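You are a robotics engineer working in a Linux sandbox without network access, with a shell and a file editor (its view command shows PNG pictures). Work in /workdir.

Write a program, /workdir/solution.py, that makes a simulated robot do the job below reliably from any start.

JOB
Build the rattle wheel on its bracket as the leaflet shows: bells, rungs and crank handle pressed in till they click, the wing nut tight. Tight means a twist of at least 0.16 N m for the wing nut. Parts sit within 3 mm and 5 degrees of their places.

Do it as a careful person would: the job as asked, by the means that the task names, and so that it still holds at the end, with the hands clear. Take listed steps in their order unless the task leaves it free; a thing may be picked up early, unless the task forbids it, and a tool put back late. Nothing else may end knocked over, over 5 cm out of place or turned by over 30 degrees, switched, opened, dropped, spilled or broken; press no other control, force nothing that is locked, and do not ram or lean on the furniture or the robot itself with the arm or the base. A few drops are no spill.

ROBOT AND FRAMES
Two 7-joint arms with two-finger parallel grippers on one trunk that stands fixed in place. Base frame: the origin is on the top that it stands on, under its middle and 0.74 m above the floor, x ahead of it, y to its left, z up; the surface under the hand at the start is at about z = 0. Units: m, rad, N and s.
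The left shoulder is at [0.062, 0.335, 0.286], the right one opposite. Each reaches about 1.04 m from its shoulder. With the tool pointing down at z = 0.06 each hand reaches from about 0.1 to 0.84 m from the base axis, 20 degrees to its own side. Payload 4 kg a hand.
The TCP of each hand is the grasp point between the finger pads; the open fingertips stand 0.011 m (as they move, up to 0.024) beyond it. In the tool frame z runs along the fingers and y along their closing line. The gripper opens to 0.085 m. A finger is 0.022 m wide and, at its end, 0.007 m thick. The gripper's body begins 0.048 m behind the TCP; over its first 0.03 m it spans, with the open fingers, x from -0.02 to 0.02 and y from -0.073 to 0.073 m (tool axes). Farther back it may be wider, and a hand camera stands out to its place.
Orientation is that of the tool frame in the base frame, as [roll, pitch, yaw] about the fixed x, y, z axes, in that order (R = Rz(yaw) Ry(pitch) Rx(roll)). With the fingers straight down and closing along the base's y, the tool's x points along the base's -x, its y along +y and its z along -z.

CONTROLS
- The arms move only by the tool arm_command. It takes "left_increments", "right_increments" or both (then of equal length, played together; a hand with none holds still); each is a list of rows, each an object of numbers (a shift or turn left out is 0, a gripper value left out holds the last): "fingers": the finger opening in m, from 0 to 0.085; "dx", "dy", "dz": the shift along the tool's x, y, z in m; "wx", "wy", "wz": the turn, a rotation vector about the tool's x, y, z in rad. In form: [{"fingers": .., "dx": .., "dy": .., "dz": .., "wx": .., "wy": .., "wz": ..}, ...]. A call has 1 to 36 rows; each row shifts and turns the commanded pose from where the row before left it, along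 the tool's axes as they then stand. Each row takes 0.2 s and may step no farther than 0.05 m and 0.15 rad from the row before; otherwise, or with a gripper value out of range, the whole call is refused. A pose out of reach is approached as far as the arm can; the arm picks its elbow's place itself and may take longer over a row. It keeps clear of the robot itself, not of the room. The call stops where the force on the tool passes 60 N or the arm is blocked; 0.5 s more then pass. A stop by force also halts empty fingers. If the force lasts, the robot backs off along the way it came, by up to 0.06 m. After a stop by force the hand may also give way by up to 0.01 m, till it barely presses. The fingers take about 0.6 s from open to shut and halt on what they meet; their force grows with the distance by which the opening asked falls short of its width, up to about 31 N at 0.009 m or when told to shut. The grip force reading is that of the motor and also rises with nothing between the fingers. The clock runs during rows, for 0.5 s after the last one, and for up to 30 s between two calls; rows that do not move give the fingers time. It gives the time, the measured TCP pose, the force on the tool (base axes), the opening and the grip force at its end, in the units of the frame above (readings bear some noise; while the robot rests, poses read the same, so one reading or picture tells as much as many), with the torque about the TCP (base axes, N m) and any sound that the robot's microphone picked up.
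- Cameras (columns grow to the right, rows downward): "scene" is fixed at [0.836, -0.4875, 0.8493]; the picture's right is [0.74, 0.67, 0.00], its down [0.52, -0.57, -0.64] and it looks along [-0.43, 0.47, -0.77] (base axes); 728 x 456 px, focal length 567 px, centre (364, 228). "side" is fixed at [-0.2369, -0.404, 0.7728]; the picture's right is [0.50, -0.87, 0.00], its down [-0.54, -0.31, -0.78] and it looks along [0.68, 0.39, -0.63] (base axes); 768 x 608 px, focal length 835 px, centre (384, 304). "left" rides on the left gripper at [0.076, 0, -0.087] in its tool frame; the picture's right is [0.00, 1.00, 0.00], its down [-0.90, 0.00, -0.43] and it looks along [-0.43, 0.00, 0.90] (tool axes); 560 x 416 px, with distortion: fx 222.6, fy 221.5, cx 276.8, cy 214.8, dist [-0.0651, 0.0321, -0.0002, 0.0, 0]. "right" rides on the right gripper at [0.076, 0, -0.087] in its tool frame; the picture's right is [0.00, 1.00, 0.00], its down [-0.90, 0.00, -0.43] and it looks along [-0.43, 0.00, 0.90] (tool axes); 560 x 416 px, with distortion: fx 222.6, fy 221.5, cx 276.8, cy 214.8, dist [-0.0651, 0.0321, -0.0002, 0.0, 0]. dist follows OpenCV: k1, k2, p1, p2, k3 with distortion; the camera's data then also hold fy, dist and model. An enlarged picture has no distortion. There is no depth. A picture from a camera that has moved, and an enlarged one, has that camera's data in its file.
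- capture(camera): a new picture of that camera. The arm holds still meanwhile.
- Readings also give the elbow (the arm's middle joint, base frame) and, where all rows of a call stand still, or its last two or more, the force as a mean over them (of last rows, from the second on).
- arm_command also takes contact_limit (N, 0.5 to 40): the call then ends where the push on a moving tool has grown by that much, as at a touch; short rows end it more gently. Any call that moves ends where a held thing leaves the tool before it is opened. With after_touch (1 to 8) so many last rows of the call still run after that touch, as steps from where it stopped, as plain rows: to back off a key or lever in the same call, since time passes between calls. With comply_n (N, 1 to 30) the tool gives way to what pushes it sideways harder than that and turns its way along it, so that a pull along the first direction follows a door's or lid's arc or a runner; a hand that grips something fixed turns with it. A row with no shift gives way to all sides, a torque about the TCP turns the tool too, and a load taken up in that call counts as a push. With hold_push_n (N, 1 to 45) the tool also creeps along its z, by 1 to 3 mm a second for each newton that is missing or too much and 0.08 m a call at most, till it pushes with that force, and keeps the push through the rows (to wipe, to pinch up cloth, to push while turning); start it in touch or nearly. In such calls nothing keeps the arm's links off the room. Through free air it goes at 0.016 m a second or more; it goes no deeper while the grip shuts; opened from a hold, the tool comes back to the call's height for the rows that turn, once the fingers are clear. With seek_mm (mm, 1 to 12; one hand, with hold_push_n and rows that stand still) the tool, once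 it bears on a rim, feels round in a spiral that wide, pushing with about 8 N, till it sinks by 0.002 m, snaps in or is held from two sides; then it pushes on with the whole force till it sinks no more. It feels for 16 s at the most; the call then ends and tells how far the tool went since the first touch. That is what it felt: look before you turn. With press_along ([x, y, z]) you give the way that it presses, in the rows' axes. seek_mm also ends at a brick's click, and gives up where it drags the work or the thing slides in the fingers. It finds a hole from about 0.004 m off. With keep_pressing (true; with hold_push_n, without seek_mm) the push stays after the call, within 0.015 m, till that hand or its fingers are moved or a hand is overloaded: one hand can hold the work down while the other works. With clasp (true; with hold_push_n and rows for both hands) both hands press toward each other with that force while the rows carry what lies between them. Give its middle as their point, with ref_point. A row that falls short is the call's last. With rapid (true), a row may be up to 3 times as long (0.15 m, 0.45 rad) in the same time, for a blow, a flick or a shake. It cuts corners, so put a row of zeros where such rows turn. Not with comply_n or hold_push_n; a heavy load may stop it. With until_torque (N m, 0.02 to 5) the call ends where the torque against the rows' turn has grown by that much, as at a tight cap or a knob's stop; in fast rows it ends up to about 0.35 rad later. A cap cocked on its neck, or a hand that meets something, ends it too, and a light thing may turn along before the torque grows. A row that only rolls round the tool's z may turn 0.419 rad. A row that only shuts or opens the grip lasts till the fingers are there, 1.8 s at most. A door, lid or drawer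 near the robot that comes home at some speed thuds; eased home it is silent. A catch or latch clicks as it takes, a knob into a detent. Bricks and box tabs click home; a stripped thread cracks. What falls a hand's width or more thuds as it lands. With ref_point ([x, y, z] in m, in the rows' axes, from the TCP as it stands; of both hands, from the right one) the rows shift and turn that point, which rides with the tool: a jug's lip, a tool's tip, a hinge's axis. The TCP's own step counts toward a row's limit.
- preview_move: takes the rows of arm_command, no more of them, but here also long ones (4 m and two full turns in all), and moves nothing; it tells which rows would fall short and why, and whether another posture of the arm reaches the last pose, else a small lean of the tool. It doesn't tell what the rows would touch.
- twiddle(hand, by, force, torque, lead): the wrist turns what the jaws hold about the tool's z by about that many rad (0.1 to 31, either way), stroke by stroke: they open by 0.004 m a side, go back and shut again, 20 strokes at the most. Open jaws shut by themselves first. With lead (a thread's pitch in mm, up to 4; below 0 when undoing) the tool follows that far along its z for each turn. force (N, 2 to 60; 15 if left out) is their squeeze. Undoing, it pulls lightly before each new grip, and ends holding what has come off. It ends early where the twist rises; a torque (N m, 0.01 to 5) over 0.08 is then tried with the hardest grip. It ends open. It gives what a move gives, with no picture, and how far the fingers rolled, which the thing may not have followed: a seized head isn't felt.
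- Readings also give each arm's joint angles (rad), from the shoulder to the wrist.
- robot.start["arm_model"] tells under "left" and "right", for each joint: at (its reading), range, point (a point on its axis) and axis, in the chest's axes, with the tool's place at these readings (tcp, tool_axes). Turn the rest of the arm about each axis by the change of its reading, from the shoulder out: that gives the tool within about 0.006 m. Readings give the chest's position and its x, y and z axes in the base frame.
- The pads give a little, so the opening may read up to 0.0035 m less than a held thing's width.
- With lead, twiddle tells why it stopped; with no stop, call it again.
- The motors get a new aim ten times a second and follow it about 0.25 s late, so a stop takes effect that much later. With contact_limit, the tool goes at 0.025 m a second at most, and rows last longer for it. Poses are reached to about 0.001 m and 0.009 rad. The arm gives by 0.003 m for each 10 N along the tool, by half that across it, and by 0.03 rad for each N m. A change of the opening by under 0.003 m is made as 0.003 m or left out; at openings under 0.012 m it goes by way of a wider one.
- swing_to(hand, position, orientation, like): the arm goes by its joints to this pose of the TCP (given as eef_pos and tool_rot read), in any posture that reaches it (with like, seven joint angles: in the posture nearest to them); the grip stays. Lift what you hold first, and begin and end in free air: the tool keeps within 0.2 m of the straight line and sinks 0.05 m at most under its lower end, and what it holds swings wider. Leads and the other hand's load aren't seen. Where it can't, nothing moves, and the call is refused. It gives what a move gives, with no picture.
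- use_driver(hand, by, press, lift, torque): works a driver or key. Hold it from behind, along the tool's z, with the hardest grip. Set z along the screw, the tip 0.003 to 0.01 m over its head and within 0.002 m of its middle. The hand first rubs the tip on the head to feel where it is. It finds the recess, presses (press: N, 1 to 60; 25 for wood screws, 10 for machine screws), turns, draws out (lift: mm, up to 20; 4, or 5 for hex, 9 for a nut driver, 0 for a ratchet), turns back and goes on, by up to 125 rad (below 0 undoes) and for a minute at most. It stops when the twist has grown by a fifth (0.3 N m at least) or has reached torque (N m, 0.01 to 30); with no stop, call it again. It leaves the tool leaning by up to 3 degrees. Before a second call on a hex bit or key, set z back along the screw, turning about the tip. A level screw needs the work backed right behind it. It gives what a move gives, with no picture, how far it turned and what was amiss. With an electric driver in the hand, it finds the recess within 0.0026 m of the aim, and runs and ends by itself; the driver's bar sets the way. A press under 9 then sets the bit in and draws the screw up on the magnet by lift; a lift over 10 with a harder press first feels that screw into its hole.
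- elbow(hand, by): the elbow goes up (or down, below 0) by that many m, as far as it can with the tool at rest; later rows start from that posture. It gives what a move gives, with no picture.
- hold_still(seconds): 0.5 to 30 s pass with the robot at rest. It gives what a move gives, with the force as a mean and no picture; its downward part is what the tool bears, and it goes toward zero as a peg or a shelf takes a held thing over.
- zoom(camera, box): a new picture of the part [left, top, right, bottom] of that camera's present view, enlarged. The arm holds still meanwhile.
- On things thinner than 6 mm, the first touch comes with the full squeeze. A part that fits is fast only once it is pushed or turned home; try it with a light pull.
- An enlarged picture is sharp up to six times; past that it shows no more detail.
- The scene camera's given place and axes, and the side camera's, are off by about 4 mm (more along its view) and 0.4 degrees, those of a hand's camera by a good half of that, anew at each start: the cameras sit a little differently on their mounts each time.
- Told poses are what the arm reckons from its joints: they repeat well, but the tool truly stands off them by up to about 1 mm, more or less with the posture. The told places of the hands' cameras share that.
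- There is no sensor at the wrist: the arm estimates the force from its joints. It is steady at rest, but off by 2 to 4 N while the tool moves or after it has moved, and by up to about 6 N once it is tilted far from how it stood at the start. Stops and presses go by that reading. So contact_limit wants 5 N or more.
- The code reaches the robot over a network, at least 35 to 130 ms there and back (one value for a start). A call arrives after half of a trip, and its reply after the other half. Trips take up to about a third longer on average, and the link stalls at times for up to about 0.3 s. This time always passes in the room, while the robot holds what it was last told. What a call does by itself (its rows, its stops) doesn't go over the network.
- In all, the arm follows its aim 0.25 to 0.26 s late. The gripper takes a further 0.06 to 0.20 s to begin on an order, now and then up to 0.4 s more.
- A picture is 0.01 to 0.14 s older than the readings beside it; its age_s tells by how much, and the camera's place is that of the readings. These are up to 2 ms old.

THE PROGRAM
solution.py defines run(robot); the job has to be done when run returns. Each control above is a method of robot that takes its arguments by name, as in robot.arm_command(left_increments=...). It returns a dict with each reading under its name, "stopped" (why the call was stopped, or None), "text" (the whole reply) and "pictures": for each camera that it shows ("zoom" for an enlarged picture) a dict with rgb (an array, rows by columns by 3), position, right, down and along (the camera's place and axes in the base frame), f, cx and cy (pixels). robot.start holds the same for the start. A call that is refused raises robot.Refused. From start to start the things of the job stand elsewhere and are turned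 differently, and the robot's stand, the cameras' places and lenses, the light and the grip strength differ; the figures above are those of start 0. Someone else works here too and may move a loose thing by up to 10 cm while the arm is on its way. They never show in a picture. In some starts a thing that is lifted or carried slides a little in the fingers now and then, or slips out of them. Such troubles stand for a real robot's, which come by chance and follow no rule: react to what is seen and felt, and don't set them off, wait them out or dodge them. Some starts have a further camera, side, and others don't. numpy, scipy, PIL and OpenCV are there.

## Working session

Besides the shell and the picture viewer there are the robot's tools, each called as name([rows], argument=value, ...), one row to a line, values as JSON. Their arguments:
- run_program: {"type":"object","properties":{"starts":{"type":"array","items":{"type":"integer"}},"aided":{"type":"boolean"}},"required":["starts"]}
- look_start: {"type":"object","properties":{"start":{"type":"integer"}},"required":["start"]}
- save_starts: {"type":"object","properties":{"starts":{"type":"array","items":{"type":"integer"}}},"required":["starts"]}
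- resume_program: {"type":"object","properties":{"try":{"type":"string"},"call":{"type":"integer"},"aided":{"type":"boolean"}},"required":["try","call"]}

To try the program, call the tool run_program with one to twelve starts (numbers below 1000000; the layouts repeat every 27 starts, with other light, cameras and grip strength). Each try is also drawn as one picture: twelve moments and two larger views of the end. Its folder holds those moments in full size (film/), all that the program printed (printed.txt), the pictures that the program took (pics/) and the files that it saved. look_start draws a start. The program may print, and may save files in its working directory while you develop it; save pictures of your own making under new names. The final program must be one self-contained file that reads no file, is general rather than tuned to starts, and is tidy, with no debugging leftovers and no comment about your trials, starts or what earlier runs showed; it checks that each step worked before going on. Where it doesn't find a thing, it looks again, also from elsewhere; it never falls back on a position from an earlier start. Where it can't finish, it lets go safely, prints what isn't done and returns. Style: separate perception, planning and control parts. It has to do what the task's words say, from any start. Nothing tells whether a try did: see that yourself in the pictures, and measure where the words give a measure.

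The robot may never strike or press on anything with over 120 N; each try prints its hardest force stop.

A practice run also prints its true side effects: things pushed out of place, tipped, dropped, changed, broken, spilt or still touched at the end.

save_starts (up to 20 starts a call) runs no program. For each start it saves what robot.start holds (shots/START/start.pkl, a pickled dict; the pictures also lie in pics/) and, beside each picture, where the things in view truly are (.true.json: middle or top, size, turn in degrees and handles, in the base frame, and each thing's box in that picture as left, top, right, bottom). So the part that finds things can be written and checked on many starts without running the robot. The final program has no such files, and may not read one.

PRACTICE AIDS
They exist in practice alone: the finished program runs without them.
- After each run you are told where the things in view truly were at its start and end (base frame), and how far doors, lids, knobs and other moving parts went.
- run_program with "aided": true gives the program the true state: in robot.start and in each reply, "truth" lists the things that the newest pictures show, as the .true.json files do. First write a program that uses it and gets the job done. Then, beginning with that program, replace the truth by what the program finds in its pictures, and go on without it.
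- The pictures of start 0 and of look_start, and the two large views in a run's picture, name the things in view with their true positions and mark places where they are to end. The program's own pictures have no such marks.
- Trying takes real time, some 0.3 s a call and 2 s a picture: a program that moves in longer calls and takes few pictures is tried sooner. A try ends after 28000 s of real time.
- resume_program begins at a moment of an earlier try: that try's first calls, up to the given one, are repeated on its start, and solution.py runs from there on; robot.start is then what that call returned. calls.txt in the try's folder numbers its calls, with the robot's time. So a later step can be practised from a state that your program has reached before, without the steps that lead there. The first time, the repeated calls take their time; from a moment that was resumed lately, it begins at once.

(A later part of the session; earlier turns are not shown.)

```bash
cd /workdir; cat src/70_job.py
```

```text
# ======================================================================================
# The job
# ======================================================================================

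SEATS = {SPACER: 16.0, HUB: 30.0, COVER: 88.0, WASHER: 114.0, NUT: 120.0}  # heights on the axle
SOCKETS = {BELL: (HUB, 12.0, 8.0), RUNG: (HUB, 4.0, 8.0), CRANK: (COVER, 10.0, 10.0)}  # disc, seat, depth
SURE = 0.55  # the support from which a fix is believed
STANDING = (20, 20, 0.3, 0, 0, 0.3)
UNKNOWN_SPIN = np.arange(-30, 30, 3) * DEG


def hop_pattern(radius):
    """Offsets on two rings, opposite ones after each other."""
    inner = [(radius, 60 * k) for k in (0, 3, 1, 4, 2, 5)]
    outer = [(1.8 * radius, 30 * k) for k in (1, 7, 3, 9, 5, 11, 0, 6, 2, 8, 4, 10)]
    return [on_circle(r, angle * DEG)[:3, 3] for r, angle in inner + outer]


class Job:
    def __init__(self, robot):
        self.robot, self.world = robot, World()
        self.arms = [Arm(robot, 'right'), Arm(robot, 'left')]
        self.steps = ([('spacer on the axle', self.mount_spacer), ('hub disc on the axle', self.mount_hub)]
                      + [(f'bell {n} pressed in', self.mount_bell) for n in (1, 2)]
                      + [(f'rung {n} pressed in', self.mount_rung) for n in range(1, 7)]
                      + [('cover disc on the rungs', self.mount_cover), ('wheel set as in the leaflet', self.set_wheel),
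                         ('washer on the axle', self.mount_washer),
                         ('wing nut on the thread', self.mount_nut), ('wing nut tight', self.tighten_nut),
                         ('crank handle pressed in', self.mount_crank)])

    @property
    def arm(self):
        return self.arms[0]

    @property
    def axle(self):
        return self.world.one(AXLE).pose

    # ---- getting about

    def travel(self, goal, gap=None):
        arm = self.arm
        arm.follow(plan_way(self.world, arm, goal, arm.gap if gap is None else gap, arm.held), goal, gap)

    def park(self, arm):
        side = np.sign(arm.shoulder[1])
        goal = shift(*arm.shoulder[:2] + (270, side * 110), 430) @ pointing(side * -100 * DEG)
        arm.follow(plan_way(self.world, arm, goal, arm.gap, None), goal)

    def take_arm(self, arm):
        """Makes an arm the working one."""
        if arm is not self.arm:
            self.park(self.arm)
            self.arms.reverse()
        if not arm.calibrated:
            self.calibrate()

    def stand_off(self, pose, height, back, rolls=None):
        """Goes to where the camera has a good view of the spot at a height over a pose."""
        tool = plan_stance(self.world, self.arm, pose, Grip(self.arm.gap, height), self.arm.gap, None, back, rolls)
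        if tool is None:
            raise Setback('no place in reach to look from')
        self.travel(tool)

    # ---- finding things

    def fixed_views(self, pictures):
        return [View(pictures[name]) for name in ('scene', 'side') if name in pictures]

    def survey(self):
        """Finds the large things in the fixed cameras' pictures, and picks the arm that is nearer to them."""
        world, views = self.world, self.fixed_views(self.robot.start['pictures'])
        middle, reach = (520, 0), 850
        for shape in (FULL_HOLDER, BRACKET, HUB, COVER, LEAFLET):
            found = find_on_table(views, shape, middle, reach, world.screens())
            if not found:
                raise Impasse(f'the {shape.name} was not found')
            pose = found[0][1]
            if shape is FULL_HOLDER:
                holder_thing = world.add(HOLDER, pose)
                for part, seat in HOLDER_SEATS:
                    world.add(part, pose @ seat, holder_thing)
                middle, reach = pose[:2, 3], 330
            else:
                world.add(shape, pose)
            if shape is BRACKET:
                world.add(AXLE, pose)
                middle, reach = pose[:2, 3], 450
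        self.arms.sort(key=self.awkwardness)
        self.park(self.arms[1])
        self.calibrate()

    def awkwardness(self, arm):
        ranges = [np.linalg.norm(self.world.one(shape).pose[:2, 3] - arm.shoulder[:2])
                  for shape in (AXLE, AXLE, AXLE, HOLDER, HOLDER, HUB, COVER)]
        return sum(max(0, each - 560) + 3 * max(0, 300 - each) for each in ranges)

    def calibrate(self):
        """Learns how the camera sits on the hand from views of the holder, then measures the axle with it."""
        arm, world = self.arm, self.world
        holder_thing, sightings = world.one(HOLDER), []
        shape, obstacles = world.assembly(holder_thing), world.obstacles()
        sense = np.sign(roll_of(arm, arm.pose)) or 1
        for roll, tilt, back in ((130, 0, 130), (60, -18, 120), (0, 30, 120), (0, 0, 100), (-60, 22, 130),
                                 (-130, 0, 110)):
            middle = apply(holder_thing.pose, (0, 0, 30))
            inward = unit((arm.shoulder - middle) * (1, 1, 0))
            stance = pointing(bearing(-inward) + sense * roll * DEG, tilt * DEG) @ shift(-15, 0, -back)
            tools = [shift(*middle + inward * nearer) @ stance for nearer in (0, 30, 60, 90)]
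            tool = next((tool for tool in tools if pose_cost(arm, [tool], 85, obstacles) < 1.5), None)
            if tool is None:
                continue
            self.travel(tool, 85)
            view, screens = arm.look(middle, 260), world.screens(holder_thing)
            fix = locate(view, shape, holder_thing.pose, 25, np.arange(-3, 3.1, 1.5) * DEG, UPRIGHT, screens)
            if fix.support > SURE:
                holder_thing.put(upright(*fix.pose[:2, 3], 0, yaw_of(fix.pose)))
                sightings.append((arm.pose, view.camera, fit([view], shape, fix.pose, ANY_WAY, screens, widths=(5, 3))))
        if len(sightings) < 3:
            raise Impasse('the holder did not show well enough to calibrate the camera')
        arm.mount, pose, _ = calibrate_mount(sightings)
        arm.calibrated = True
        holder_thing.put(upright(*pose[:3, 3], yaw_of(pose)))
        self.measure_axle()

    def measure_axle(self):
        arm, world = self.arm, self.world
        bracket_thing, axle = world.one(BRACKET), world.one(AXLE)
        level = world.one(HOLDER).pose[2, 3]
        screens = sum((thing.shape.solids.moved(thing.pose) for thing in world.things
                       if thing not in (bracket_thing, axle)), Solids())
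        self.stand_off(axle.pose, AXLE_TOP, 45)
        view = arm.look(apply(axle.pose, (0, 0, 50)), 250)
        guesses = [upright(*axle.pose[:2, 3], level, yaw_of(bracket_thing.pose) + flip) for flip in (0, np.pi)]
        fix = max((locate(view, BRACKET, guess, 25, np.arange(-3, 3.1, 1.5) * DEG, STANDING, screens)
                   for guess in guesses), key=lambda each: each.support)
        if fix.support < SURE:
            raise Impasse('the bracket was not where it seemed to be')
        bracket_thing.put(fix.pose)
        axle.put(fix.pose)
        views = []
        side = np.sign(roll_of(arm, arm.pose)) or 1
        for rolls in (np.array([90, 75, 60, 45, 30]) * DEG * side, np.array([90, 75, 60, 45, 30]) * DEG * -side):
            self.stand_off(axle.pose, AXLE_TOP, 22, rolls)
            views.append(arm.look(apply(axle.pose, (0, 0, AXLE_TOP - 12)), 45))
        fix = fit(views, AXLE, axle.pose, (5, 5, 0.4, 0, 0, 0), screens, widths=(16, 9, 5, 3))
        if fix.support > CLUTTER:
            axle.put(fix.pose)

    def spot(self, part):
        """Looks at a loose part from where the hand is, and says whether it is about where it should be."""
        arm, world, shape = self.arm, self.world, part.shape
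        screens = world.screens(part)
        if shape in PEGS:
            view = arm.look(apply(part.pose, (0, 0, 15)), 175)
            fix = locate(view, shape, part.pose, 28, UNKNOWN_SPIN, UPRIGHT, screens)
            pose = fix.support > 0.7 and colour_fits(view, shape, fix.pose) and fix.pose
            pose = None if pose is False else turn_to_pegs(view, shape, pose, screens)
        else:
            view = arm.look(apply(part.pose, (0, 0, shape.height * 0.6)), 30 + 0.6 * shape.height)
            yaws = np.arange(-20, 21, 5) * DEG if shape is NUT else (0.0,)
            fix = locate(view, shape, part.pose, 5, yaws, (20, 20, 0, 0, 0, 0.3 * (shape is NUT)), screens)
            pose = fix.pose if fix.support > CLUTTER else None
        if pose is not None:
            part.put(pose, part.carrier)
        return pose is not None

    def search_disc(self, part):
        """Looks for a disc that is not where it was, from higher up and through the fixed cameras."""
        for back in (170, 240):
            self.stand_off(part.pose, 20, back)
            views = [self.arm.look(part.pose[:3, 3], 480)]
            views += self.fixed_views(self.robot.capture(camera='scene')['pictures'])
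            found = find_on_table(views, part.shape, part.pose[:2, 3], back + 100, self.world.screens(part))
            if found and found[0][0] > 0.2:
                return part.put(found[0][1])
        raise Setback(f'the {part.shape.name} was not found')

    def watch_wheel(self, disc_thing):
        """Measures the wheel by one of its discs, from where the hand is."""
        world, hub = self.world, self.world.one(HUB)
        view = self.arm.look(apply(disc_thing.pose, (0, 0, 15)), 135)
        shape, screens = world.assembly(disc_thing), world.screens(disc_thing)
        guess, fix = self.on_axle(SEATS[disc_thing.shape], yaw_of(disc_thing.pose)), NO_FIX
        for turn in sorted(np.arange(-30, 31, 5) * DEG, key=abs):
            if fix.support < 0.8:
                other = fit([view], shape, guess @ about('z', turn), (1, 1, 2, 0, 0, 0.3), screens)
                fix = other if other.support > fix.support + 0.02 else fix
        if fix.support < SURE:
            raise Setback(f'the {disc_thing.shape.name} does not show in its place')
        hub.put(fix.pose @ inverse(disc_thing.pose) @ hub.pose)

    def look_in_hand(self):
        """The held part's fix in the tool frame."""
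        arm, part = self.arm, self.arm.held
        shape = part.shape
        view = arm.look(apply(part.pose, (0, 0, shape.height / 2)), 2.3 * shape.radius + 0.5 * shape.height + 6)
        turns = 0.2 * (shape in PEGS or shape is NUT)
        frame = part.pose[:3, :3] @ about('z', bearing(inverse(part.local)[:2, 1]) - np.pi / 2)[:3, :3]
        fix = fit([view], shape, part.pose, (3, 1, 3, 0, 0.08, turns), axes=frame, widths=(12, 7, 4, 3))
        return fix._replace(pose=inverse(arm.pose) @ fix.pose)

    # ---- taking a part

    def loose(self, shape):
        return [thing for thing in self.world.all(shape) if not thing.mounted]

    def fetch(self, part, goals, free_yaw, entry):
        """Takes a part in the fingers and returns the goal that the grasp was planned for."""
        grip = GRIPS[part.shape]
        for _ in range(4):
            plan = plan_transfer(self.world, self.arms, part, goals, free_yaw, entry)
            if plan is None:
                raise Impasse(f'no way to reach the {part.shape.name} and its place')
            self.take_arm(plan.arm)
            before = part.pose
            self.travel(before @ plan.grasp @ shift(z=-LOOK_BACK), grip.width + ROOM_TO_CLOSE)
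            if not self.spot(part):
                self.search_disc(part)
            elif apart(part.pose, before) < 4 and abs(wrap(yaw_of(part.pose) - yaw_of(before))) < 8 * DEG:
                break
        else:
            raise Setback(f'the {part.shape.name} does not keep still')
        arm, tool = self.arm, part.pose @ plan.grasp
        arm.glide(arm.line(tool @ shift(z=-26), 15))
        if arm.run(arm.line(tool, 5), contact_limit=8):
            raise Setback(f'the fingers met something on the way to the {part.shape.name}')
        arm.set_gap(0)
        if abs(arm.gap - grip.width + 0.5) > 2.5:
            arm.set_gap(grip.width + ROOM_TO_CLOSE)
            raise Setback(f'the fingers did not close on the {part.shape.name}')
        local = inverse(arm.pose) @ part.pose
        local[1, 3] = 0
        part.put(arm.pose @ local, arm)
        arm.held = part
        self.first_sight = self.look_in_hand()
        return plan.goal

    def check_hold(self):
        """Finds out whether the part has slid in the fingers, and takes that into account."""
        self.look_in_hand()

    def carry(self, goal):
        """Takes the held part to a pose."""
        self.travel(goal @ inverse(self.arm.held.local))

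    def align(self, goal):
        self.arm.settle(goal @ inverse(self.arm.held.local))

    def let_go(self, pose, carrier=None):
        arm, part = self.arm, self.arm.held
        arm.held = None
        arm.set_gap(GRIPS[part.shape].width + ROOM_TO_CLOSE)
        part.put(pose, carrier)
        return part

    # ---- putting parts on the axle

    def on_axle(self, height, yaw=0.0):
        return upright(*apply(self.axle, (0, 0, height)), yaw)

    def height_on_axle(self):
        return self.arm.held.pose[2, 3] - self.axle[2, 3]

    def lower(self, height):
        """Lowers the held part to a height on the axle, and says whether it touched before."""
        return self.arm.nudge((0, 0, height - self.height_on_axle()), step=5, contact_limit=8)

    def hop(self, radius):
        """Taps the held part down around the spot where it bears, till it sinks; says whether it did."""
        arm, last = self.arm, np.zeros(3)
        level = arm.pose[2, 3]
        for offset in hop_pattern(radius):
            arm.nudge((0, 0, level + 2 - arm.aim[2, 3]), offset - last, (0, 0, 0), (0, 0, -6))
            last = offset
            if arm.pose[2, 3] < level - 2.2:
                return True
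        arm.nudge((0, 0, 7), -last)
        return False

    def scrub(self, scale):
        """Rubs the held part to and fro over the rim that it bears on, till it sinks; says whether it did."""
        arm, last = self.arm, np.zeros(3)
        level = arm.pose[2, 3]
        arm.nudge((0, 0, -4.5))
        for index, aside in enumerate((0, 0, 0.5, -0.5, 0.5, -0.5, 1, -1, 1, -1, 0.25, -0.25)):
            ends = apply(about('z', (index // 2) * 67 * DEG + (index % 2) * 90 * DEG), [(-2, aside, 0), (2, aside, 0)])
            arm.nudge(scale * ends[0] - last, scale * (ends[1] - ends[0]), -scale * ends[1], step=1.3 * scale)
            if arm.pose[2, 3] < level - 2.2:
                return True
        arm.nudge((0, 0, 7))
        return False

    def slide_down_axle(self, goal, height):
        """Brings the held part's bore over the axle's tip and shoulder, and lowers it to a height."""
        above = self.on_axle(AXLE_TOP + 5, yaw_of(goal))
        self.carry(above)
        self.check_hold()
        self.align(above)
        for _ in range(4):
            if not self.lower(height) or self.height_on_axle() < AXLE_SHOULDER - 3:
                return
            if not self.scrub(2.0 if self.height_on_axle() > AXLE_TOP - 3 else 1.0):
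                break
        raise Setback(f'the {self.arm.held.shape.name} did not go onto the axle')

    def confirm_on_axle(self, part):
        """Checks in a picture that a ring lies at its height on the axle."""
        shape = part.shape
        self.stand_off(self.axle, AXLE_TOP, 15)
        view = self.arm.look(apply(part.pose, (0, 0, shape.height)), 50)
        screens = self.world.screens(part)
        fix = fit([view], shape, part.pose, (0.4, 0.4, 3, 0, 0, 0), screens, widths=(14, 8, 4, 3))
        if fix.support < CLUTTER or abs(fix.pose[2, 3] - part.pose[2, 3]) > 2.5:
            raise Impasse(f'the {shape.name} does not lie in its place')
        part.mounted = True

    def mount_spacer(self):
        part, release = self.world.one(SPACER), 64
        goal = self.fetch(part, [self.on_axle(release)], True, AXLE_TOP + 12)
        self.slide_down_axle(goal, release)
        self.confirm_on_axle(self.let_go(self.on_axle(SEATS[SPACER])))

    def mount_washer(self):
        part = self.world.one(WASHER)
        goal = self.fetch(part, [self.on_axle(SEATS[WASHER])], True, AXLE_TOP + 12)
        self.slide_down_axle(goal, SEATS[WASHER] + 0.5)
        self.confirm_on_axle(self.let_go(self.on_axle(SEATS[WASHER])))

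    def final_spin(self):
        return yaw_of(self.world.one(BRACKET).pose) + CRANK_FROM_EYE

    def mount_hub(self):
        part = self.world.one(HUB)
        goal = self.fetch(part, [self.on_axle(SEATS[HUB])], True, AXLE_TOP + 12)
        self.slide_down_axle(goal, SEATS[HUB] - 2)
        if self.height_on_axle() > SEATS[HUB] + 2.5:
            raise Setback('the hub disc stuck on the axle')
        self.let_go(self.on_axle(SEATS[HUB], yaw_of(part.pose)))
        self.inspect(part)

    def inspect(self, disc_thing):
        self.stand_off(self.axle, AXLE_TOP, 15)
        self.watch_wheel(disc_thing)
        if abs(disc_thing.pose[2, 3] - self.axle[2, 3] - SEATS[disc_thing.shape]) > 2.5:
            raise Impasse(f'the {disc_thing.shape.name} does not lie in its place')
        disc_thing.mounted = True

    def spin_wheel(self, disc_thing, yaw, period, tolerance):
        """Turns the wheel by the boss of a disc till that disc has the yaw."""
        grip = Grip(GRIPS[disc_thing.shape].width, disc_thing.shape.height - 13)
        arm, hub = self.arm, self.world.one(HUB)
        for _ in range(6):
            angle = wrap(yaw - yaw_of(disc_thing.pose), period)
            if abs(angle) < tolerance:
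                return
            tool, angle = plan_stroke(self.world, arm, disc_thing, grip, angle)
            if tool is None:
                raise Impasse('no way to reach the wheel to turn it')
            self.travel(shift(z=15) @ tool, grip.width + ROOM_TO_CLOSE)
            arm.settle(tool)
            arm.set_gap(0)
            centre = shift(*disc_thing.pose[:3, 3])
            turns = [centre @ about('z', each) @ inverse(centre)
                     for each in np.linspace(0, angle, int(abs(angle) / 0.12) + 2)[1:]]
            arm.run([turn @ arm.aim for turn in turns + turns[-1:]])
            hub.put(turns[-1] @ hub.pose)
            arm.set_gap(grip.width + ROOM_TO_CLOSE)
            arm.glide(arm.line(shift(z=25) @ arm.aim, 13))
            self.watch_wheel(disc_thing)
        raise Setback('the wheel did not turn as it should')

    def mount_cover(self):
        part, hub = self.world.one(COVER), self.world.one(HUB)
        seat = shift(z=SEATS[COVER] - SEATS[HUB])

        def goals():
            return [hub.pose @ seat, hub.pose @ seat @ about('z', np.pi)]

        plan = plan_transfer(self.world, [self.arm], part, goals(), False, AXLE_TOP + 12)
        if plan is None or plan.cost > 3.2:
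            freer = plan_transfer(self.world, [self.arm], part, goals()[:1], True, AXLE_TOP + 12)
            if freer and (plan is None or freer.cost + 1 < plan.cost):
                self.spin_wheel(hub, yaw_of(freer.goal), np.pi, 15 * DEG)
        self.inspect(hub)
        goal = self.fetch(part, goals(), False, AXLE_TOP + 12)
        self.slide_down_axle(goal, SEATS[COVER] - 2)
        if self.height_on_axle() > SEATS[COVER] + 2.5:
            raise Setback('the cover disc did not go over the rungs')
        self.let_go(goal, hub)
        self.inspect(part)

    def set_wheel(self):
        self.spin_wheel(self.world.one(COVER), self.final_spin(), TURN, 2 * DEG)

    # ---- pressing parts in

    def free_sockets(self, shape):
        """The places on a disc that still wait for a part of this shape, in the disc's frame."""
        disc_shape, seat, _ = SOCKETS[shape]
        places = [on_circle(RUNG_CIRCLE, angle) for angle in HOLE_ANGLES] if shape is RUNG else PEGS[disc_shape][1]
        taken = [thing.local for thing in self.world.all(shape) if thing.mounted]
        return [place @ shift(z=seat) for place in places if all(apart(place, other) > 5 for other in taken)]

    def present(self, disc_thing, part, sockets):
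        """Turns a free socket toward the arm, if none is handy as the wheel stands."""
        hub = self.world.one(HUB)

        def cost_after(angle):
            before = hub.pose
            hub.put(before @ about('z', angle))
            plan = plan_transfer(self.world, [self.arm], part, [disc_thing.pose @ each for each in sockets], True, 112)
            hub.put(before)
            return plan.cost if plan else np.inf

        as_it_stands = cost_after(0.0)
        if as_it_stands > 3.2:
            near = bearing(self.arm.shoulder - self.axle[:3, 3]) - yaw_of(disc_thing.pose)
            angle = min((wrap(near - bearing(each[:3, 3])) for each in sockets), key=abs)
            if cost_after(angle) + 1 < as_it_stands:
                self.spin_wheel(disc_thing, yaw_of(disc_thing.pose) + angle, TURN, 15 * DEG)

    def press_in(self, shape):
        world = self.world
        disc_thing, depth = world.one(SOCKETS[shape][0]), SOCKETS[shape][2]
        part = min(self.loose(shape), key=lambda thing: apart(thing.pose, self.axle))
        sockets = self.free_sockets(shape)
        self.present(disc_thing, part, sockets)
        goal = self.fetch(part, [disc_thing.pose @ socket for socket in sockets], True, 112)
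        socket = min(sockets, key=lambda each: apart(disc_thing.pose @ each, goal))
        arm = self.arm

        def over_socket(height):
            place = disc_thing.pose @ socket
            return shift(*place[:3, 3] + (0, 0, height)) @ about('z', yaw_of(goal))

        self.carry(over_socket(depth + 8))
        self.watch_wheel(disc_thing)
        self.check_hold()
        self.align(over_socket(depth + 3))
        arm.sounds.clear()
        for _ in range(2):
            arm.nudge((0, 0, over_socket(-2)[2, 3] - part.pose[2, 3]), step=4, contact_limit=8)
            if arm.heard(*CLICKS) or part.pose[2, 3] < over_socket(depth - 3)[2, 3]:
                break
            if not self.hop(2.0):
                raise Setback(f'the {shape.name} missed its place')
        arm.press(16, 3)
        self.let_go(disc_thing.pose @ socket, disc_thing)
        if not arm.heard(*CLICKS):
            self.thumb_press(part)
        part.mounted = True

    def thumb_press(self, part):
        """Presses on a part's top with the shut fingers till it clicks."""
        arm = self.arm
        tool = plan_stance(self.world, arm, part.pose, Grip(0, part.shape.height), 0, part)
        if tool is None:
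            raise Impasse(f'no way to reach the top of the {part.shape.name}')
        arm.glide(arm.line(shift(z=part.shape.height - GRIPS[part.shape].floor + 8) @ arm.aim, 10))
        self.travel(shift(z=6) @ tool, 0)
        arm.nudge((0, 0, -10), step=4, contact_limit=8)
        arm.press(52, 6)
        arm.glide(arm.line(shift(z=8) @ arm.aim, 8))
        if not arm.heard(*CLICKS):
            raise Impasse(f'the {part.shape.name} did not click')

    def mount_bell(self):
        self.press_in(BELL)

    def mount_rung(self):
        self.press_in(RUNG)

    def mount_crank(self):
        self.press_in(CRANK)

    def mount_nut(self):
        raise Impasse('not written')

    def tighten_nut(self):
        raise Impasse('not written')

    def work(self):
        while self.steps:
            self.steps[0][1]()
            self.steps.pop(0)


def run(robot):
    job = Job(robot)
    job.survey()
    job.work()
```

```bash
cd /workdir; cat dev/wrap.py dev/build.sh dev/e1.py dev/e2.py dev/lg dev/v.py dev/dv.py dev/hand.py; ls runs shots start0 start0/pics
```

```text
# ---------------- dev wrapper (not part of the final program) ----------------
import sys, os, pickle, time, traceback, copyreg, json
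np.set_printoptions(precision=2, suppress=True, linewidth=200)
_G = globals()
def _x(p): return '(%.1f %.1f %.1f y%.1f l%.1f)' % (*p[:3, 3], yaw_of(p) / DEG, lean_of(p) / DEG)
def _t(p): return '(%.1f %.1f %.1f h%.0f t%.1f)' % (*p[:3, 3], wrap(heading_of(p)) / DEG, np.sign(p[2, 0]) * (180 - lean_of(p) / DEG))
class _Proxy:
    def __init__(s, robot, n0=0):
        s._r, s.start, s.Refused, s.n, s.last, s.truth = robot, robot.start, robot.Refused, n0, robot.start, None
        s.pic = 0
    def __getattr__(s, name):
        f = getattr(s._r, name)
        def call(**kw):
            s.n += 1
            r = f(**kw); s.truth = r.get('truth', s.truth)
            if 'pictures' in r and r['pictures']:
                s.pic += 1
                for p in r['pictures'].values(): p['_id'] = s.pic
            if 'clock' in r:
                s.last = r
                h = kw.get('hand') or ('left' if 'left_increments' in kw else 'right')
                rows = kw.get(h + '_increments', [])
                p = shift(*np.array(r[h + '_eef_pos']) * 1e3); p[:3, :3] = Rotation.from_euler('xyz', r[h + '_tool_rot']).as_matrix()
                extra = [l[:150] for l in r['text'].split('\n') if not l.startswith(('left_', 'right_', 'right joints', 'left joints', 'chest', 'clock', 'stopped'))]
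                opt = ' '.join('%s=%s' % (k[:7], v) for k, v in kw.items() if not k.endswith('increments') and k not in ('press_along', 'hand'))
                q = r[h + '_joint angles']
                print('  #%d %.0fs %s%s %s n%d %s F%s Tz%.2f g%.1f q3 %.2f q7 %.2f %s %s' % (s.n, r['clock'], h[0], '' if name == 'arm_command' else ' ' + name, _t(p), len(rows), opt, r[h + '_ft_force'], r[h + '_torque'][2], r[h + '_finger_gap'] * 1e3, q[2], q[6], (r['stopped'] or '')[:110], extra or ''))
            return r
        return call
def _shape_by_name(n): return next(v for v in _G.values() if isinstance(v, Shape) and v.name == n and v is not FULL_HOLDER)
def _state(job):
    th = job.world.things
    def cid(t): return None if t.carrier is None else (th.index(t.carrier) if isinstance(t.carrier, Thing) else t.carrier.side)
    plain = lambda o, skip: {k: v for k, v in o.__dict__.items() if k not in skip and isinstance(v, (np.ndarray, int, float, str, bool, tuple, type(None)))and not isinstance(v, (Fix, Transfer))}
    return dict(things=[(t.shape.name, cid(t), plain(t, ())) for t in th], left=len(job.steps), n=job.robot.n, job=plain(job, ()),
                arms=[(dict(a.__dict__, robot=None, held=None)) for a in job.arms])
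def _restore(job, st):
    job.world.things = [Thing(_shape_by_name(n), np.eye(4)) for n, _, _ in st['things']]
    by = {a.side: a for a in job.arms}; job.arms = [by[a['side']] for a in st['arms']]
    for a, d in zip(job.arms, st['arms']): a.__dict__.update(dict(d, robot=job.robot))
    for t, (_, c, d) in zip(job.world.things, st['things']):
        t.__dict__.update(d); t.carrier = None if c is None else (by[c] if isinstance(c, str) else job.world.things[c])
    job.__dict__.update(st['job']); job.steps = job.steps[len(job.steps) - st['left']:]
_VIEWS = []
_view_init = View.__init__
def _vi(self, picture, camera=None, screens=Solids()):
    _view_init(self, picture, camera, screens); self.id = picture.get('_id', 0); self.fits = []
    _VIEWS.append(dict(id=self.id, camera=self.camera, screens=screens.items, f=picture['f'], cx=picture['cx'], cy=picture['cy'], fits=self.fits))
View.__init__ = _vi
_depth = [0]
def _trace(name):
    f = _G[name]
    def g(*a, **k):
        _depth[0] += 1; t = time.time()
        try: r = f(*a, **k)
        finally: _depth[0] -= 1
        if _depth[0] == 0:
            dt = ' %.1fs' % (time.time() - t) if time.time() - t > .5 else ''
            if isinstance(r, Fix):
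                vs = a[0] if isinstance(a[0], list) else [a[0]]
                d = untwist(inverse(a[2]) @ r.pose)
                print('    %s %s pic%s %s sup %.2f n%d d%s%s' % (name, a[1].name, [v.id for v in vs], _x(r.pose), r.support, r.count, np.round(d * [1, 1, 1, 1 / DEG, 1 / DEG, 1 / DEG], 1), dt))
                scr = k.get('screens', next((x for x in a if isinstance(x, Solids)), Solids()))
                for v in vs: v.fits.append(dict(name=a[1].name, guess=a[2], pose=r.pose, support=r.support, screens=scr.items, pts=v.project(v.visible_edges(a[1], r.pose, scr, 6)[0])))
            elif isinstance(r, Transfer): print('    plan cost %.2f %s pick %s place %s%s' % (r.cost, r.arm.side, _t(a[2].pose @ r.grasp), _t(r.goal @ r.grasp), dt))
            elif name == 'find_on_table': print('    find', a[1].name, [('%.2f' % s, _x(p)) for s, p in r[:1]], ['%.2f' % s for s, p in r[1:4]], dt)
            elif name == 'calibrate_mount': print('    mount', r[0][:3, 3] - CAMERA_MOUNT[:3, 3], untwist(inverse(CAMERA_MOUNT) @ r[0])[3:] * 1e3, _x(r[1]), r[2:])
            elif r is None or dt: print('    %s -> %s%s' % (name, 'None' if r is None else 'ok', dt))
        return r
    _G[name] = g
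for _n in ('fit', 'locate', 'find_on_table', 'turn_to_pegs', 'calibrate_mount', 'plan_transfer', 'plan_stance', 'plan_stroke') + tuple(_G.get('_MORE', ())): _trace(_n)
def _truth(job, name, near):
    T = [t for t in job.robot.truth or [] if name in t['name']]
    for t in sorted(T, key=lambda t: np.linalg.norm(np.array(t['centre']) * 1e3 - near[:3, 3]))[:1]:
        print('      truth', t['name'], np.round(np.array(t['centre']) * 1e3), 'yaw', t['yaw'], 'tilt', t['tilt'])
class _Steps(list):
    def pop(s, i):
        r = list.pop(s, i); job = s.job
        print('== done', r[0], 'call', job.robot.n, 'left', len(s), 't', job.robot.last['clock'], 'real %.0f' % (time.time() - _T0))
        pickle.dump(_state(job), open('state_%d.pkl' % job.robot.n, 'wb'))
        return r
_T0 = time.time()
_lih = Job.look_in_hand
def _lih2(self):
    r = _lih(self); part = self.arm.held; print('      in hand, expected', _x(part.pose)); _truth(self, part.shape.name, part.pose); return r
Job.look_in_hand = _lih2
_real_run = run
_job_init = Job.__init__
_JOB = []
def _ji(self, robot):
    _job_init(self, robot); _JOB.append(self); self.steps = _Steps(self.steps); self.steps.job = self
Job.__init__ = _ji
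def run(robot):
    out = sys.stdout; sys.stdout = open('out.txt', 'w', buffering=1)
    try:
        if 'RESUME' in _G:
            st = pickle.load(open('/workdir/runs/%s/state_%d.pkl' % RESUME, 'rb'))
            rb = _Proxy(robot, st['n']); s0 = pickle.load(open('/workdir/shots/0/start.pkl', 'rb')); real = rb.start; rb.start = dict(s0, **{k: v for k, v in real.items() if k != 'pictures'})
            job = Job(rb); _restore(job, st); job.steps = _Steps(job.steps); job.steps.job = job
            if 'AT' in _G:
                rb.n = AT
                for a in job.arms: a.read(real); a.aim = a.pose; a.aim_is_sure = False
            for t in job.world.things:
                if isinstance(t.carrier, Arm): t.carrier.held = t
            (_G.get('experiment') or Job.work)(job)
        elif 'experiment' in _G: experiment(Job(_Proxy(robot)))
        else: _real_run(_Proxy(robot))
    except Exception: traceback.print_exc(file=sys.stdout)
    pickle.dump(_VIEWS, open('views.pkl', 'wb'))
    if _JOB: pickle.dump(_state(_JOB[0]), open('state_%d.pkl' % _JOB[0].robot.n, 'wb'))
    sys.stdout = out
    L = open('out.txt').read().split('\n')
    print('\n'.join(l[:160] for l in L if not l.startswith(('  ', '== done')))[-300:]); print([l for l in L if l.startswith('== done')][-1:])
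#!/bin/bash
# build.sh [experiment file]: concatenates the parts; dev/sol.py is the plain program for offline use
cd /workdir; cat src/*.py > dev/sol.py
if [ -n "$1" ]; then cat dev/sol.py "$@" > solution.py; else cp dev/sol.py solution.py; fi

RESUME=('015_start4',303); AT=360
def see(job):
    v=job.arm.look(apply(job.axle,(0,0,128)),70)
    t=[t for t in job.robot.truth if 'nut' in t['name']][0]; c=[t for t in job.robot.truth if 'cover' in t['name']]
    print('      nut',t['centre'],t['foot_top_z'],t['yaw'],t['tilt'],'cover',[x['yaw'] for x in c]); return t
def experiment(job):
    arm=job.arm; arm.held=None
    def roll(a,step=0.4,**kw):
        n=int(abs(a)/step)+1
        return arm.run([arm.aim@about('z',-a*k/n) for k in range(1,n+1)],**kw)
    roll(-40*DEG,0.15); see(job)
    for k in range(16):
        roll(-5*DEG,0.09); print('      torque',arm.torque,'grip',job.robot.last['right_grip_force']); see(job)
        if abs(arm.torque[2])>0.5: break
    roll(15*DEG); see(job); arm.set_gap(46); see(job)

def experiment(job):
    job.survey()
    while job.steps:
        try: job.steps[0][1]()
        except Slipped as e:
            arm=job.arm; part=arm.held; at=part.pose; arm.held=None; part.put(at)
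            print('SLIP',e,_x(at),'sounds',arm.sounds)
            job.robot.hold_still(seconds=1.5)
            job.stand_off(upright(*at[:2,3],0),20,170)
            arm.look(np.r_[at[:2,3],0],900); _truth(job,part.shape.name,at); job.robot.capture(camera='scene')
            print('      all',[(t['centre'],t['yaw'],t['tilt']) for t in job.robot.truth if part.shape.name in t['name']])
            job.world.things.remove(part)
            if part.shape in (HUB,COVER,SPACER): return
        job.steps.pop(0)
#!/bin/bash
# lg run from to : log lines between two call numbers
awk -v a=$2 -v b=${3:-9999} '/^  #/{n=substr($1,2)+0} n>=a && n<=b' /workdir/runs/$1/out.txt | sed -e 's/stopped in row \([0-9]*\) ([a-z]* hand): the force on the tool changed.*now l/TOUCH\1/' -e 's/ q3 [-0-9.]*//' | grep -v '^  File\|^    [a-z_.]*(.*)$\|^ *[~^]*$\|^Traceback' | cut -c1-${W:-190}
"v.py run cols scale id... : pictures of a run with the fits drawn"
import sys,pickle,glob,cv2,numpy as np
sys.path.insert(0,'/workdir/dev')
from montage import mont
def load(run):
    V={}
    for v in pickle.load(open(f'/workdir/runs/{run}/views.pkl','rb')): V.setdefault(v['id'],[]).append(v)
    F=[f for f in sorted(glob.glob(f'/workdir/runs/{run}/pics/*.png')) if not f.split('/')[-1].startswith('000')]
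    return V,F
if __name__=='__main__':
    run=sys.argv[1]; V,F=load(run); ims=[]; sc=float(sys.argv[3])
    for a in sys.argv[4:]:
        i=int(a.rstrip('n')); im=cv2.imread(F[i-1]); im=cv2.resize(im,None,fx=sc,fy=sc,interpolation=cv2.INTER_AREA)
        if not a.endswith('n'):
            for k,f in enumerate(sum([v['fits'] for v in V.get(i,[])],[])[-3:]):
                for u in f['pts']: cv2.circle(im,tuple(np.round(((u+.5)*sc-.5)*16).astype(int).tolist()),14,[(0,255,0),(255,255,0),(255,0,255)][k%3],-1,cv2.LINE_AA,4)
        cv2.putText(im,str(i),(3,14),0,0.5,(0,255,255),1); ims.append(im)
    cv2.imwrite('/workdir/tmp/a.png',mont(ims,int(sys.argv[2])))
"dev helpers"
import sys,pickle,json,glob,time,numpy as np,cv2
sys.path.insert(0,'/workdir/dev')
from sol import *
from montage import mont
np.set_printoptions(precision=2,suppress=True,linewidth=170)
def draw(view,items,sc=1.0,txt='',screens=Solids()):
    im=cv2.resize(np.clip(view.image,0,255).astype(np.uint8)[:,:,::-1].copy(),None,fx=sc,fy=sc,interpolation=cv2.INTER_CUBIC)
    for k,(sh,pose) in enumerate(items):
        P,_=view.visible_edges(sh,pose,screens,6/sc)
        for u in view.project(P): cv2.circle(im,tuple(np.round(((u+.5)*sc-.5)*16).astype(int).tolist()),12,[(0,255,0),(255,255,0),(255,0,255),(255,80,0)][k%4],-1,cv2.LINE_AA,4)
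    cv2.putText(im,txt,(3,14),0,0.5,(0,255,255),1); return im
def show(ims,cols,out='/workdir/tmp/a.png'): cv2.imwrite(out,mont(ims,cols))
def start(s): return pickle.load(open(f'/workdir/shots/{s}/start.pkl','rb'))
def truth(s): return sum([json.load(open(f))['things'] for f in glob.glob(f'/workdir/shots/{s}/pics/*.true.json')],[])
def oldview(l,cal=(0.3,2.5,2.5)):
    T=np.eye(4); T[:3,:3]=l['R']; T[:3,3]=l['p']*1e3
    v=View(l['pic'],T@shift(*cal)@CAMERA_MOUNT,fingers(l['gap']*1e3).moved(T)); v.tool=T; return v
def xyzy(p): return np.r_[p[:3,3],yaw_of(p)/DEG]
import sol as _sol, v as _v
_cache={}
def rview(run,i):
    if run not in _cache: _cache[run]=_v.load(run)
    V,F=_cache[run]; d=V[i][0]; s=Solids(d['screens'])
    w=View(dict(rgb=cv2.imread(F[i-1])[:,:,::-1],f=d['f'],cx=d['cx'],cy=d['cy']),d['camera'],s); w.fits=d['fits']; return w
def shape_named(n): return next(v for v in vars(_sol).values() if isinstance(v,Shape) and v.name==n and v is not FULL_HOLDER)
class _A: pass
def rworld(run,call):
    st=pickle.load(open(f'/workdir/runs/{run}/state_{call}.pkl','rb')); w=World(); arms={}
    for d in st['arms']: a=_A(); a.__dict__.update(d); arms[d['side']]=a
    w.things=[Thing(shape_named(n),np.eye(4)) for n,_,_ in st['things']]
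    for t,(_,c,d) in zip(w.things,st['things']): t.__dict__.update(d); t.carrier=None if c is None else (arms[c] if isinstance(c,str) else w.things[c])
    w.arms=[arms[d['side']] for d in st['arms']]
    return w
"in-hand statistics of runs"
import sys,re,glob,numpy as np
H={'spacer':7,'hub disc':29,'bell':14,'rung':32,'cover disc':13,'washer':3,'wing nut':10,'crank handle':15}
num=r'(-?[\d.]+)'
for f in sorted(sum([glob.glob(f'/workdir/runs/{a}*/out.txt') for a in sys.argv[1:]],[])):
    L=open(f).read().split('\n'); out=[]
    for i,l in enumerate(L):
        if 'in hand, expected' in l and 'truth' in L[i+1]:
            m=re.search(r'fit (.*) pic\[(\d+)\].*sup ([\d.]+).*d\[(.*)\]',L[i-1]); e=np.array(re.search(r'\(%s %s %s'%(num,num,num),l).groups(),float)
            t=re.search(r'\[(.*)\] yaw (\S+) tilt (\d+)',L[i+1]); c=np.array(t.group(1).split(),float)
            if not m or e[2]<40: continue
            d=c-e-[0,0,H[m.group(1)]]
            out.append('%s%s[%.0f %.0f %.0f t%s]'%('**' if np.abs(d).max()>1.7 or int(t.group(3))>1 else '',m.group(1)[:3]+m.group(2),*d,t.group(3)))
    print(f.split('/')[-2],' '.join(out))
runs:
001_start0
003_start0
004_start0
005_start0
006_start0
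007_start0
008_start0
009_start0
010_start0
011_start2
011_start4
012_start4
013_start4
014_start0
014_start1
014_start2
014_start3
014_start4
014_start5
015_start4
016_start4
017_start4
018_start4

shots:
0
1
10
11
12
13
2
3
4
5
6
7
8
9

start0:
pics

start0/pics:
000_left.json
000_left.png
000_right.json
000_right.png
000_scene.json
000_scene.png
000_side.json
000_side.png
```

View /workdir/start0/pics/000_scene.png

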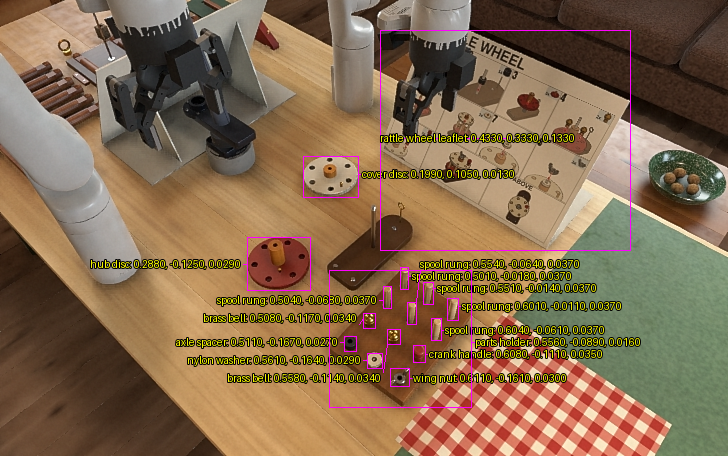

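View /workdir/start0/pics/000_side.png

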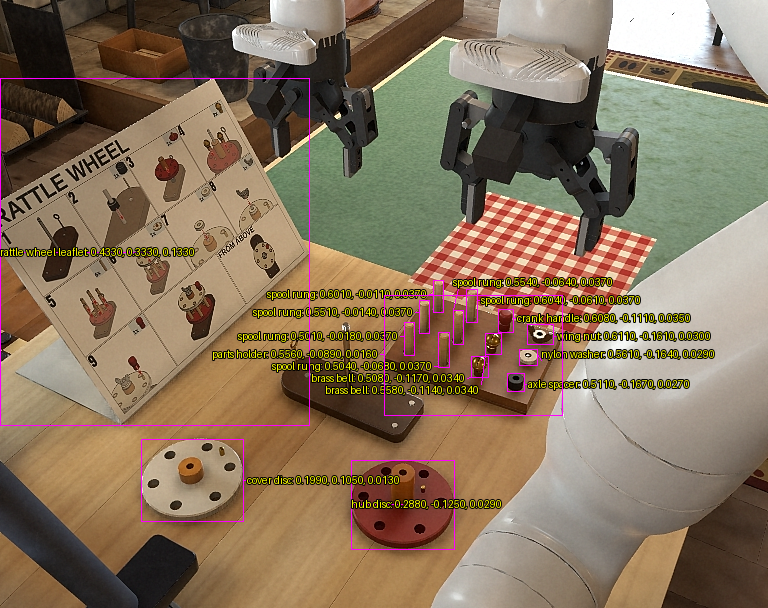

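```bash
cd /workdir; W=230 dev/lg 018_start4 0 | head -120; ls runs/018_start4; tail -30 runs/018_start4/printed.txt
```

```text
  #361 552s r (698.6 -16.7 147.9 h97 t5.0) n5  F[4.1, 1.2, -1.4] Tz-0.03 g21.1 q7 1.06  
      nut [0.7, -0.015, 0.131] [0.121, 0.14] -50.0 0 cover [-180.0]
  #363 553s r (698.3 -16.8 148.0 h92 t5.1) n1  F[3.8, -1.3, 0.3] Tz0.02 g21.1 q7 0.98  
      torque [0.31 0.21 0.02] grip 0.4
      nut [0.7, -0.015, 0.131] [0.121, 0.14] -55.0 0 cover [-180.0]
  #365 554s r (698.3 -16.7 147.9 h87 t5.2) n1  F[3.3, 1.3, 0.3] Tz0.12 g21.1 q7 0.89  
      torque [-0.13  0.16  0.12] grip 0.6
      nut [0.7, -0.015, 0.131] [0.121, 0.14] -60.0 0 cover [-180.0]
  #367 555s r (698.8 -16.3 148.1 h82 t4.7) n1  F[2.7, -0.6, 1.1] Tz0.24 g21.1 q7 0.81  
      torque [0.18 0.11 0.24] grip 0.8
      nut [0.7, -0.015, 0.131] [0.121, 0.14] -63.0 0 cover [-180.0]
  #369 556s r (698.5 -16.6 147.9 h77 t5.1) n1  F[3.3, 2.4, 0.4] Tz0.08 g21.1 q7 0.73  
      torque [-0.33  0.22  0.08] grip 0.2
      nut [0.7, -0.015, 0.131] [0.121, 0.14] -70.0 0 cover [-180.0]
  #371 557s r (698.7 -16.4 147.8 h72 t5.1) n1  F[2.3, 1.3, 1.4] Tz0.14 g21.7 q7 0.64  
      torque [-0.2   0.11  0.14] grip 0.5
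      nut [0.7, -0.015, 0.131] [0.121, 0.14] -73.0 0 cover [-180.0]
  #373 558s r (698.6 -16.3 147.7 h67 t5.1) n1  F[1.9, 1.8, -0.6] Tz0.06 g21.7 q7 0.56  
      torque [-0.18  0.07  0.06] grip 1.3
      nut [0.7, -0.015, 0.131] [0.121, 0.14] -77.0 0 cover [-180.0]
  #375 559s r (698.7 -16.3 147.8 h62 t5.1) n1  F[2.7, 0.2, 0.4] Tz0.12 g22.0 q7 0.48  
      torque [0.09 0.14 0.12] grip 2.6
      nut [0.7, -0.015, 0.131] [0.121, 0.14] -81.0 0 cover [-180.0]
  #377 560s r (698.3 -15.9 147.9 h57 t5.0) n1  F[6.2, 2.1, 1.8] Tz0.38 g19.5 q7 0.38  
      torque [0.01 0.38 0.38] grip 5.7
      nut [0.7, -0.015, 0.13] [0.121, 0.14] -91.0 0 cover [-180.0]
  #379 562s r (698.4 -15.8 148.1 h52 t4.8) n1  F[2.8, 2.4, 1.0] Tz0.37 g19.5 q7 0.30  
      torque [-0.08  0.3   0.37] grip 6.3
      nut [0.7, -0.015, 0.13] [0.121, 0.14] -95.0 0 cover [-180.0]
  #381 562s r (698.5 -15.8 148.0 h47 t4.6) n1  F[1.9, 3.1, 1.7] Tz0.38 g20.1 q7 0.23  
      torque [-0.22  0.15  0.38] grip 7.3
      nut [0.7, -0.015, 0.13] [0.121, 0.14] -99.0 0 cover [-180.0]
  #383 563s r (698.4 -15.9 148.0 h43 t4.6) n1  F[4.6, 2.6, -0.4] Tz0.36 g20.1 q7 0.14  
      torque [-0.15  0.28  0.36] grip 7.8
      nut [0.7, -0.015, 0.13] [0.121, 0.14] -104.0 0 cover [-180.0]
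  #385 565s r (698.2 -16.6 149.4 h37 t4.7) n1  F[3.3, 0.2, 2.0] Tz0.43 g23.6 q7 0.05 stopped in row 1 (right hand): the held thing left the tool; the commanded pose is now the measured one 
    return arm.run([arm.aim@about('z',-a*k/n) for k in range(1,n+1)],**kw)
    raise Setback(f'the {self.side} arm was stopped: {self.stopped}')
<run_path>.Setback: the right arm was stopped: stopped in row 1 (right hand): the held thing left the tool; the commanded pose is now the measured one
calls.txt
film
film.png
out.txt
pics
printed.txt
solution.py
state_385.pkl
views.pkl
Traceback (most recent call last):
<run_path>.Setback: the right arm was stopped: stopped in row 1 (right hand): the held thing left the tool; the commanded pose is now the measured one

[]
```

```bash
cd /workdir; W=230 dev/lg 015_start4 0 | head -150
```

```text
    plan cost 2.00 right pick (507.8 15.4 47.7 h86 t10.0) place (698.4 -15.7 157.3 h30 t10.0)
  #283 420s r (507.1 7.5 92.9 h85 t10.1) n10  F[1.8, 1.4, 1.9] Tz0.13 g30.1 q7 0.79  
    locate wing nut pic[1] (507.4 16.3 19.5 y-95.0 l0.0) sup 0.69 n462 d[ 0.  -0.5  0.   0.   0.  -0.6]
  #285 421s r (506.7 11.2 73.3 h85 t10.1) n3  F[1.1, 1.6, 1.9] Tz0.24 g30.1 q7 0.77  
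  #286 423s r (507.2 15.7 48.3 h85 t10.1) n6 contact=8 F[1.1, -0.2, 1.6] Tz0.22 g30.1 q7 0.76  
  #287 424s r (507.1 15.5 48.2 h85 t10.1) n1  F[1.3, 0.0, 2.3] Tz0.20 g17.0 q7 0.76  
    fit wing nut pic[2] (507.2 16.7 19.6 y-94.7 l0.8) sup 0.70 n349 d[-0.3  0.1  0.2 -0.   0.8  0.3]
      in hand, expected (507.1 16.4 19.5 y-95.0 l0.0)
      truth wing nut [507.  17.  30.] yaw -95.0 tilt 0
  #289 428s r (699.2 -15.3 163.6 h77 t9.8) n18  F[1.6, 2.2, 1.2] Tz0.12 g17.0 q7 0.87  
    fit wing nut pic[3] (699.5 -13.8 136.2 y-102.2 l0.2) sup 0.73 n329 d[-0.8 -0.   1.3  0.   0.2  1.1]
      in hand, expected (699.3 -14.6 134.9 y-103.2 l0.3)
      truth wing nut [700. -14. 145.] yaw -103.0 tilt 0
  #291 430s r (699.3 -16.0 162.2 h76 t10.1) n2  F[3.6, -0.5, 1.8] Tz0.12 g17.0 q7 0.87  
  #292 431s r (699.6 -16.0 156.7 h76 t10.3) n4 contact=8 F[1.7, 1.2, 3.2] Tz0.17 g17.0 q7 0.87 TOUCH4 
      nut base 128.95204989033422
      truth wing nut [700. -15. 138.] yaw -104.0 tilt 0
      truth cover disc [700. -15. 101.] yaw -180.0 tilt 0
  #294 432s r (699.5 -16.0 156.7 h76 t10.5) n2  F[3.4, 2.4, 6.4] Tz0.15 g17.0 q7 0.87  
  #295 434s r (699.2 -15.9 156.6 h51 t10.5) n4  F[2.9, 0.4, 5.3] Tz0.10 g17.0 q7 0.43  
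      nut base 128.85450109141468
  #296 435s r (698.8 -15.7 156.7 h27 t10.8) n4  F[3.3, 1.2, 7.3] Tz0.14 g17.0 q7 -0.02  
      nut base 128.96168846906366
  #297 436s r (698.6 -15.3 156.6 h1 t10.9) n4  F[6.1, 1.1, 4.9] Tz0.11 g17.0 q7 -0.47  
      nut base 128.86311432689735
  #298 438s r (698.8 -14.9 156.5 h-24 t10.9) n4  F[5.7, 1.9, 4.0] Tz0.07 g17.0 q7 -0.90  
      nut base 128.7629440982603
      truth wing nut [700. -15. 138.] yaw 157.0 tilt 0
      truth cover disc [700. -15. 101.] yaw -180.0 tilt 0
  #300 439s r (698.8 -14.9 156.5 h-24 t10.9) n2  F[7.4, 2.7, 0.3] Tz0.09 g17.0 q7 -0.90  
  #301 440s r (698.8 -14.9 156.5 h-24 t10.8) n2  F[9.0, 3.5, -3.2] Tz0.09 g17.0 q7 -0.90  
  #302 441s r (698.9 -14.9 156.5 h-23 t10.8) n2  F[10.6, 4.3, -6.7] Tz0.06 g17.0 q7 -0.90  
      truth wing nut [700. -15. 138.] yaw 157.0 tilt 0
      truth cover disc [700. -15. 101.] yaw -180.0 tilt 0
```

```bash
cd /workdir; sed -n 300,390p runs/018_start4/calls.txt | cut -c1-200 | head -100; ls runs/015_start4 runs/017_start4
```

```text
300 438.9 s arm_command
301 440.6 s arm_command
302 446.9 s arm_command
303 447.9 s arm_command
304 448.0 s zoom
305 449.2 s arm_command
306 452.8 s arm_command
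307 453.8 s arm_command
308 457.2 s arm_command
309 457.3 s zoom
310 458.5 s arm_command
311 461.9 s arm_command
312 462.9 s arm_command
313 466.3 s arm_command
314 466.4 s zoom
315 467.6 s arm_command
316 471.1 s arm_command
317 472.3 s arm_command
318 475.7 s arm_command
319 475.8 s zoom
320 477.0 s arm_command
321 480.4 s arm_command
322 481.6 s arm_command
323 485.0 s arm_command
324 485.1 s zoom
325 486.3 s arm_command
326 489.7 s arm_command
327 490.7 s arm_command
328 494.2 s arm_command
329 494.2 s zoom
330 495.3 s arm_command
331 498.7 s arm_command
332 499.7 s arm_command
333 503.1 s arm_command
334 503.2 s zoom
335 504.5 s arm_command
336 507.9 s arm_command
337 508.9 s arm_command
338 512.5 s arm_command
339 512.6 s zoom
340 513.8 s arm_command
341 517.4 s arm_command
342 518.4 s arm_command
343 521.9 s arm_command
344 522.0 s zoom
345 523.0 s arm_command
346 526.4 s arm_command
347 527.6 s arm_command
348 531.1 s arm_command
349 531.2 s zoom
350 532.2 s arm_command
351 535.6 s arm_command
352 536.8 s arm_command
353 540.3 s arm_command
354 540.3 s zoom
355 541.6 s arm_command
356 545.0 s arm_command
357 546.0 s arm_command
358 549.5 s arm_command
359 549.6 s zoom
360 550.8 s arm_command
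361 552.4 s arm_command
362 552.5 s zoom
363 553.4 s arm_command
364 553.5 s zoom
365 554.4 s arm_command
366 554.5 s zoom
367 555.3 s arm_command
368 555.4 s zoom
369 556.2 s arm_command
370 556.3 s zoom
371 557.1 s arm_command
372 557.2 s zoom
373 558.0 s arm_command
374 558.1 s zoom
375 558.9 s arm_command
376 559.0 s zoom
377 560.5 s arm_command
378 560.6 s zoom
379 561.5 s arm_command
380 561.6 s zoom
381 562.4 s arm_command
382 562.5 s zoom
383 563.4 s arm_command
384 563.4 s zoom
385 565.2 s arm_command
runs/015_start4:
calls.txt
film
film.png
out.txt
pics
printed.txt
solution.py
state_303.pkl
views.pkl

runs/017_start4:
calls.txt
film
film.png
out.txt
pics
printed.txt
solution.py
state_366.pkl
views.pkl
```

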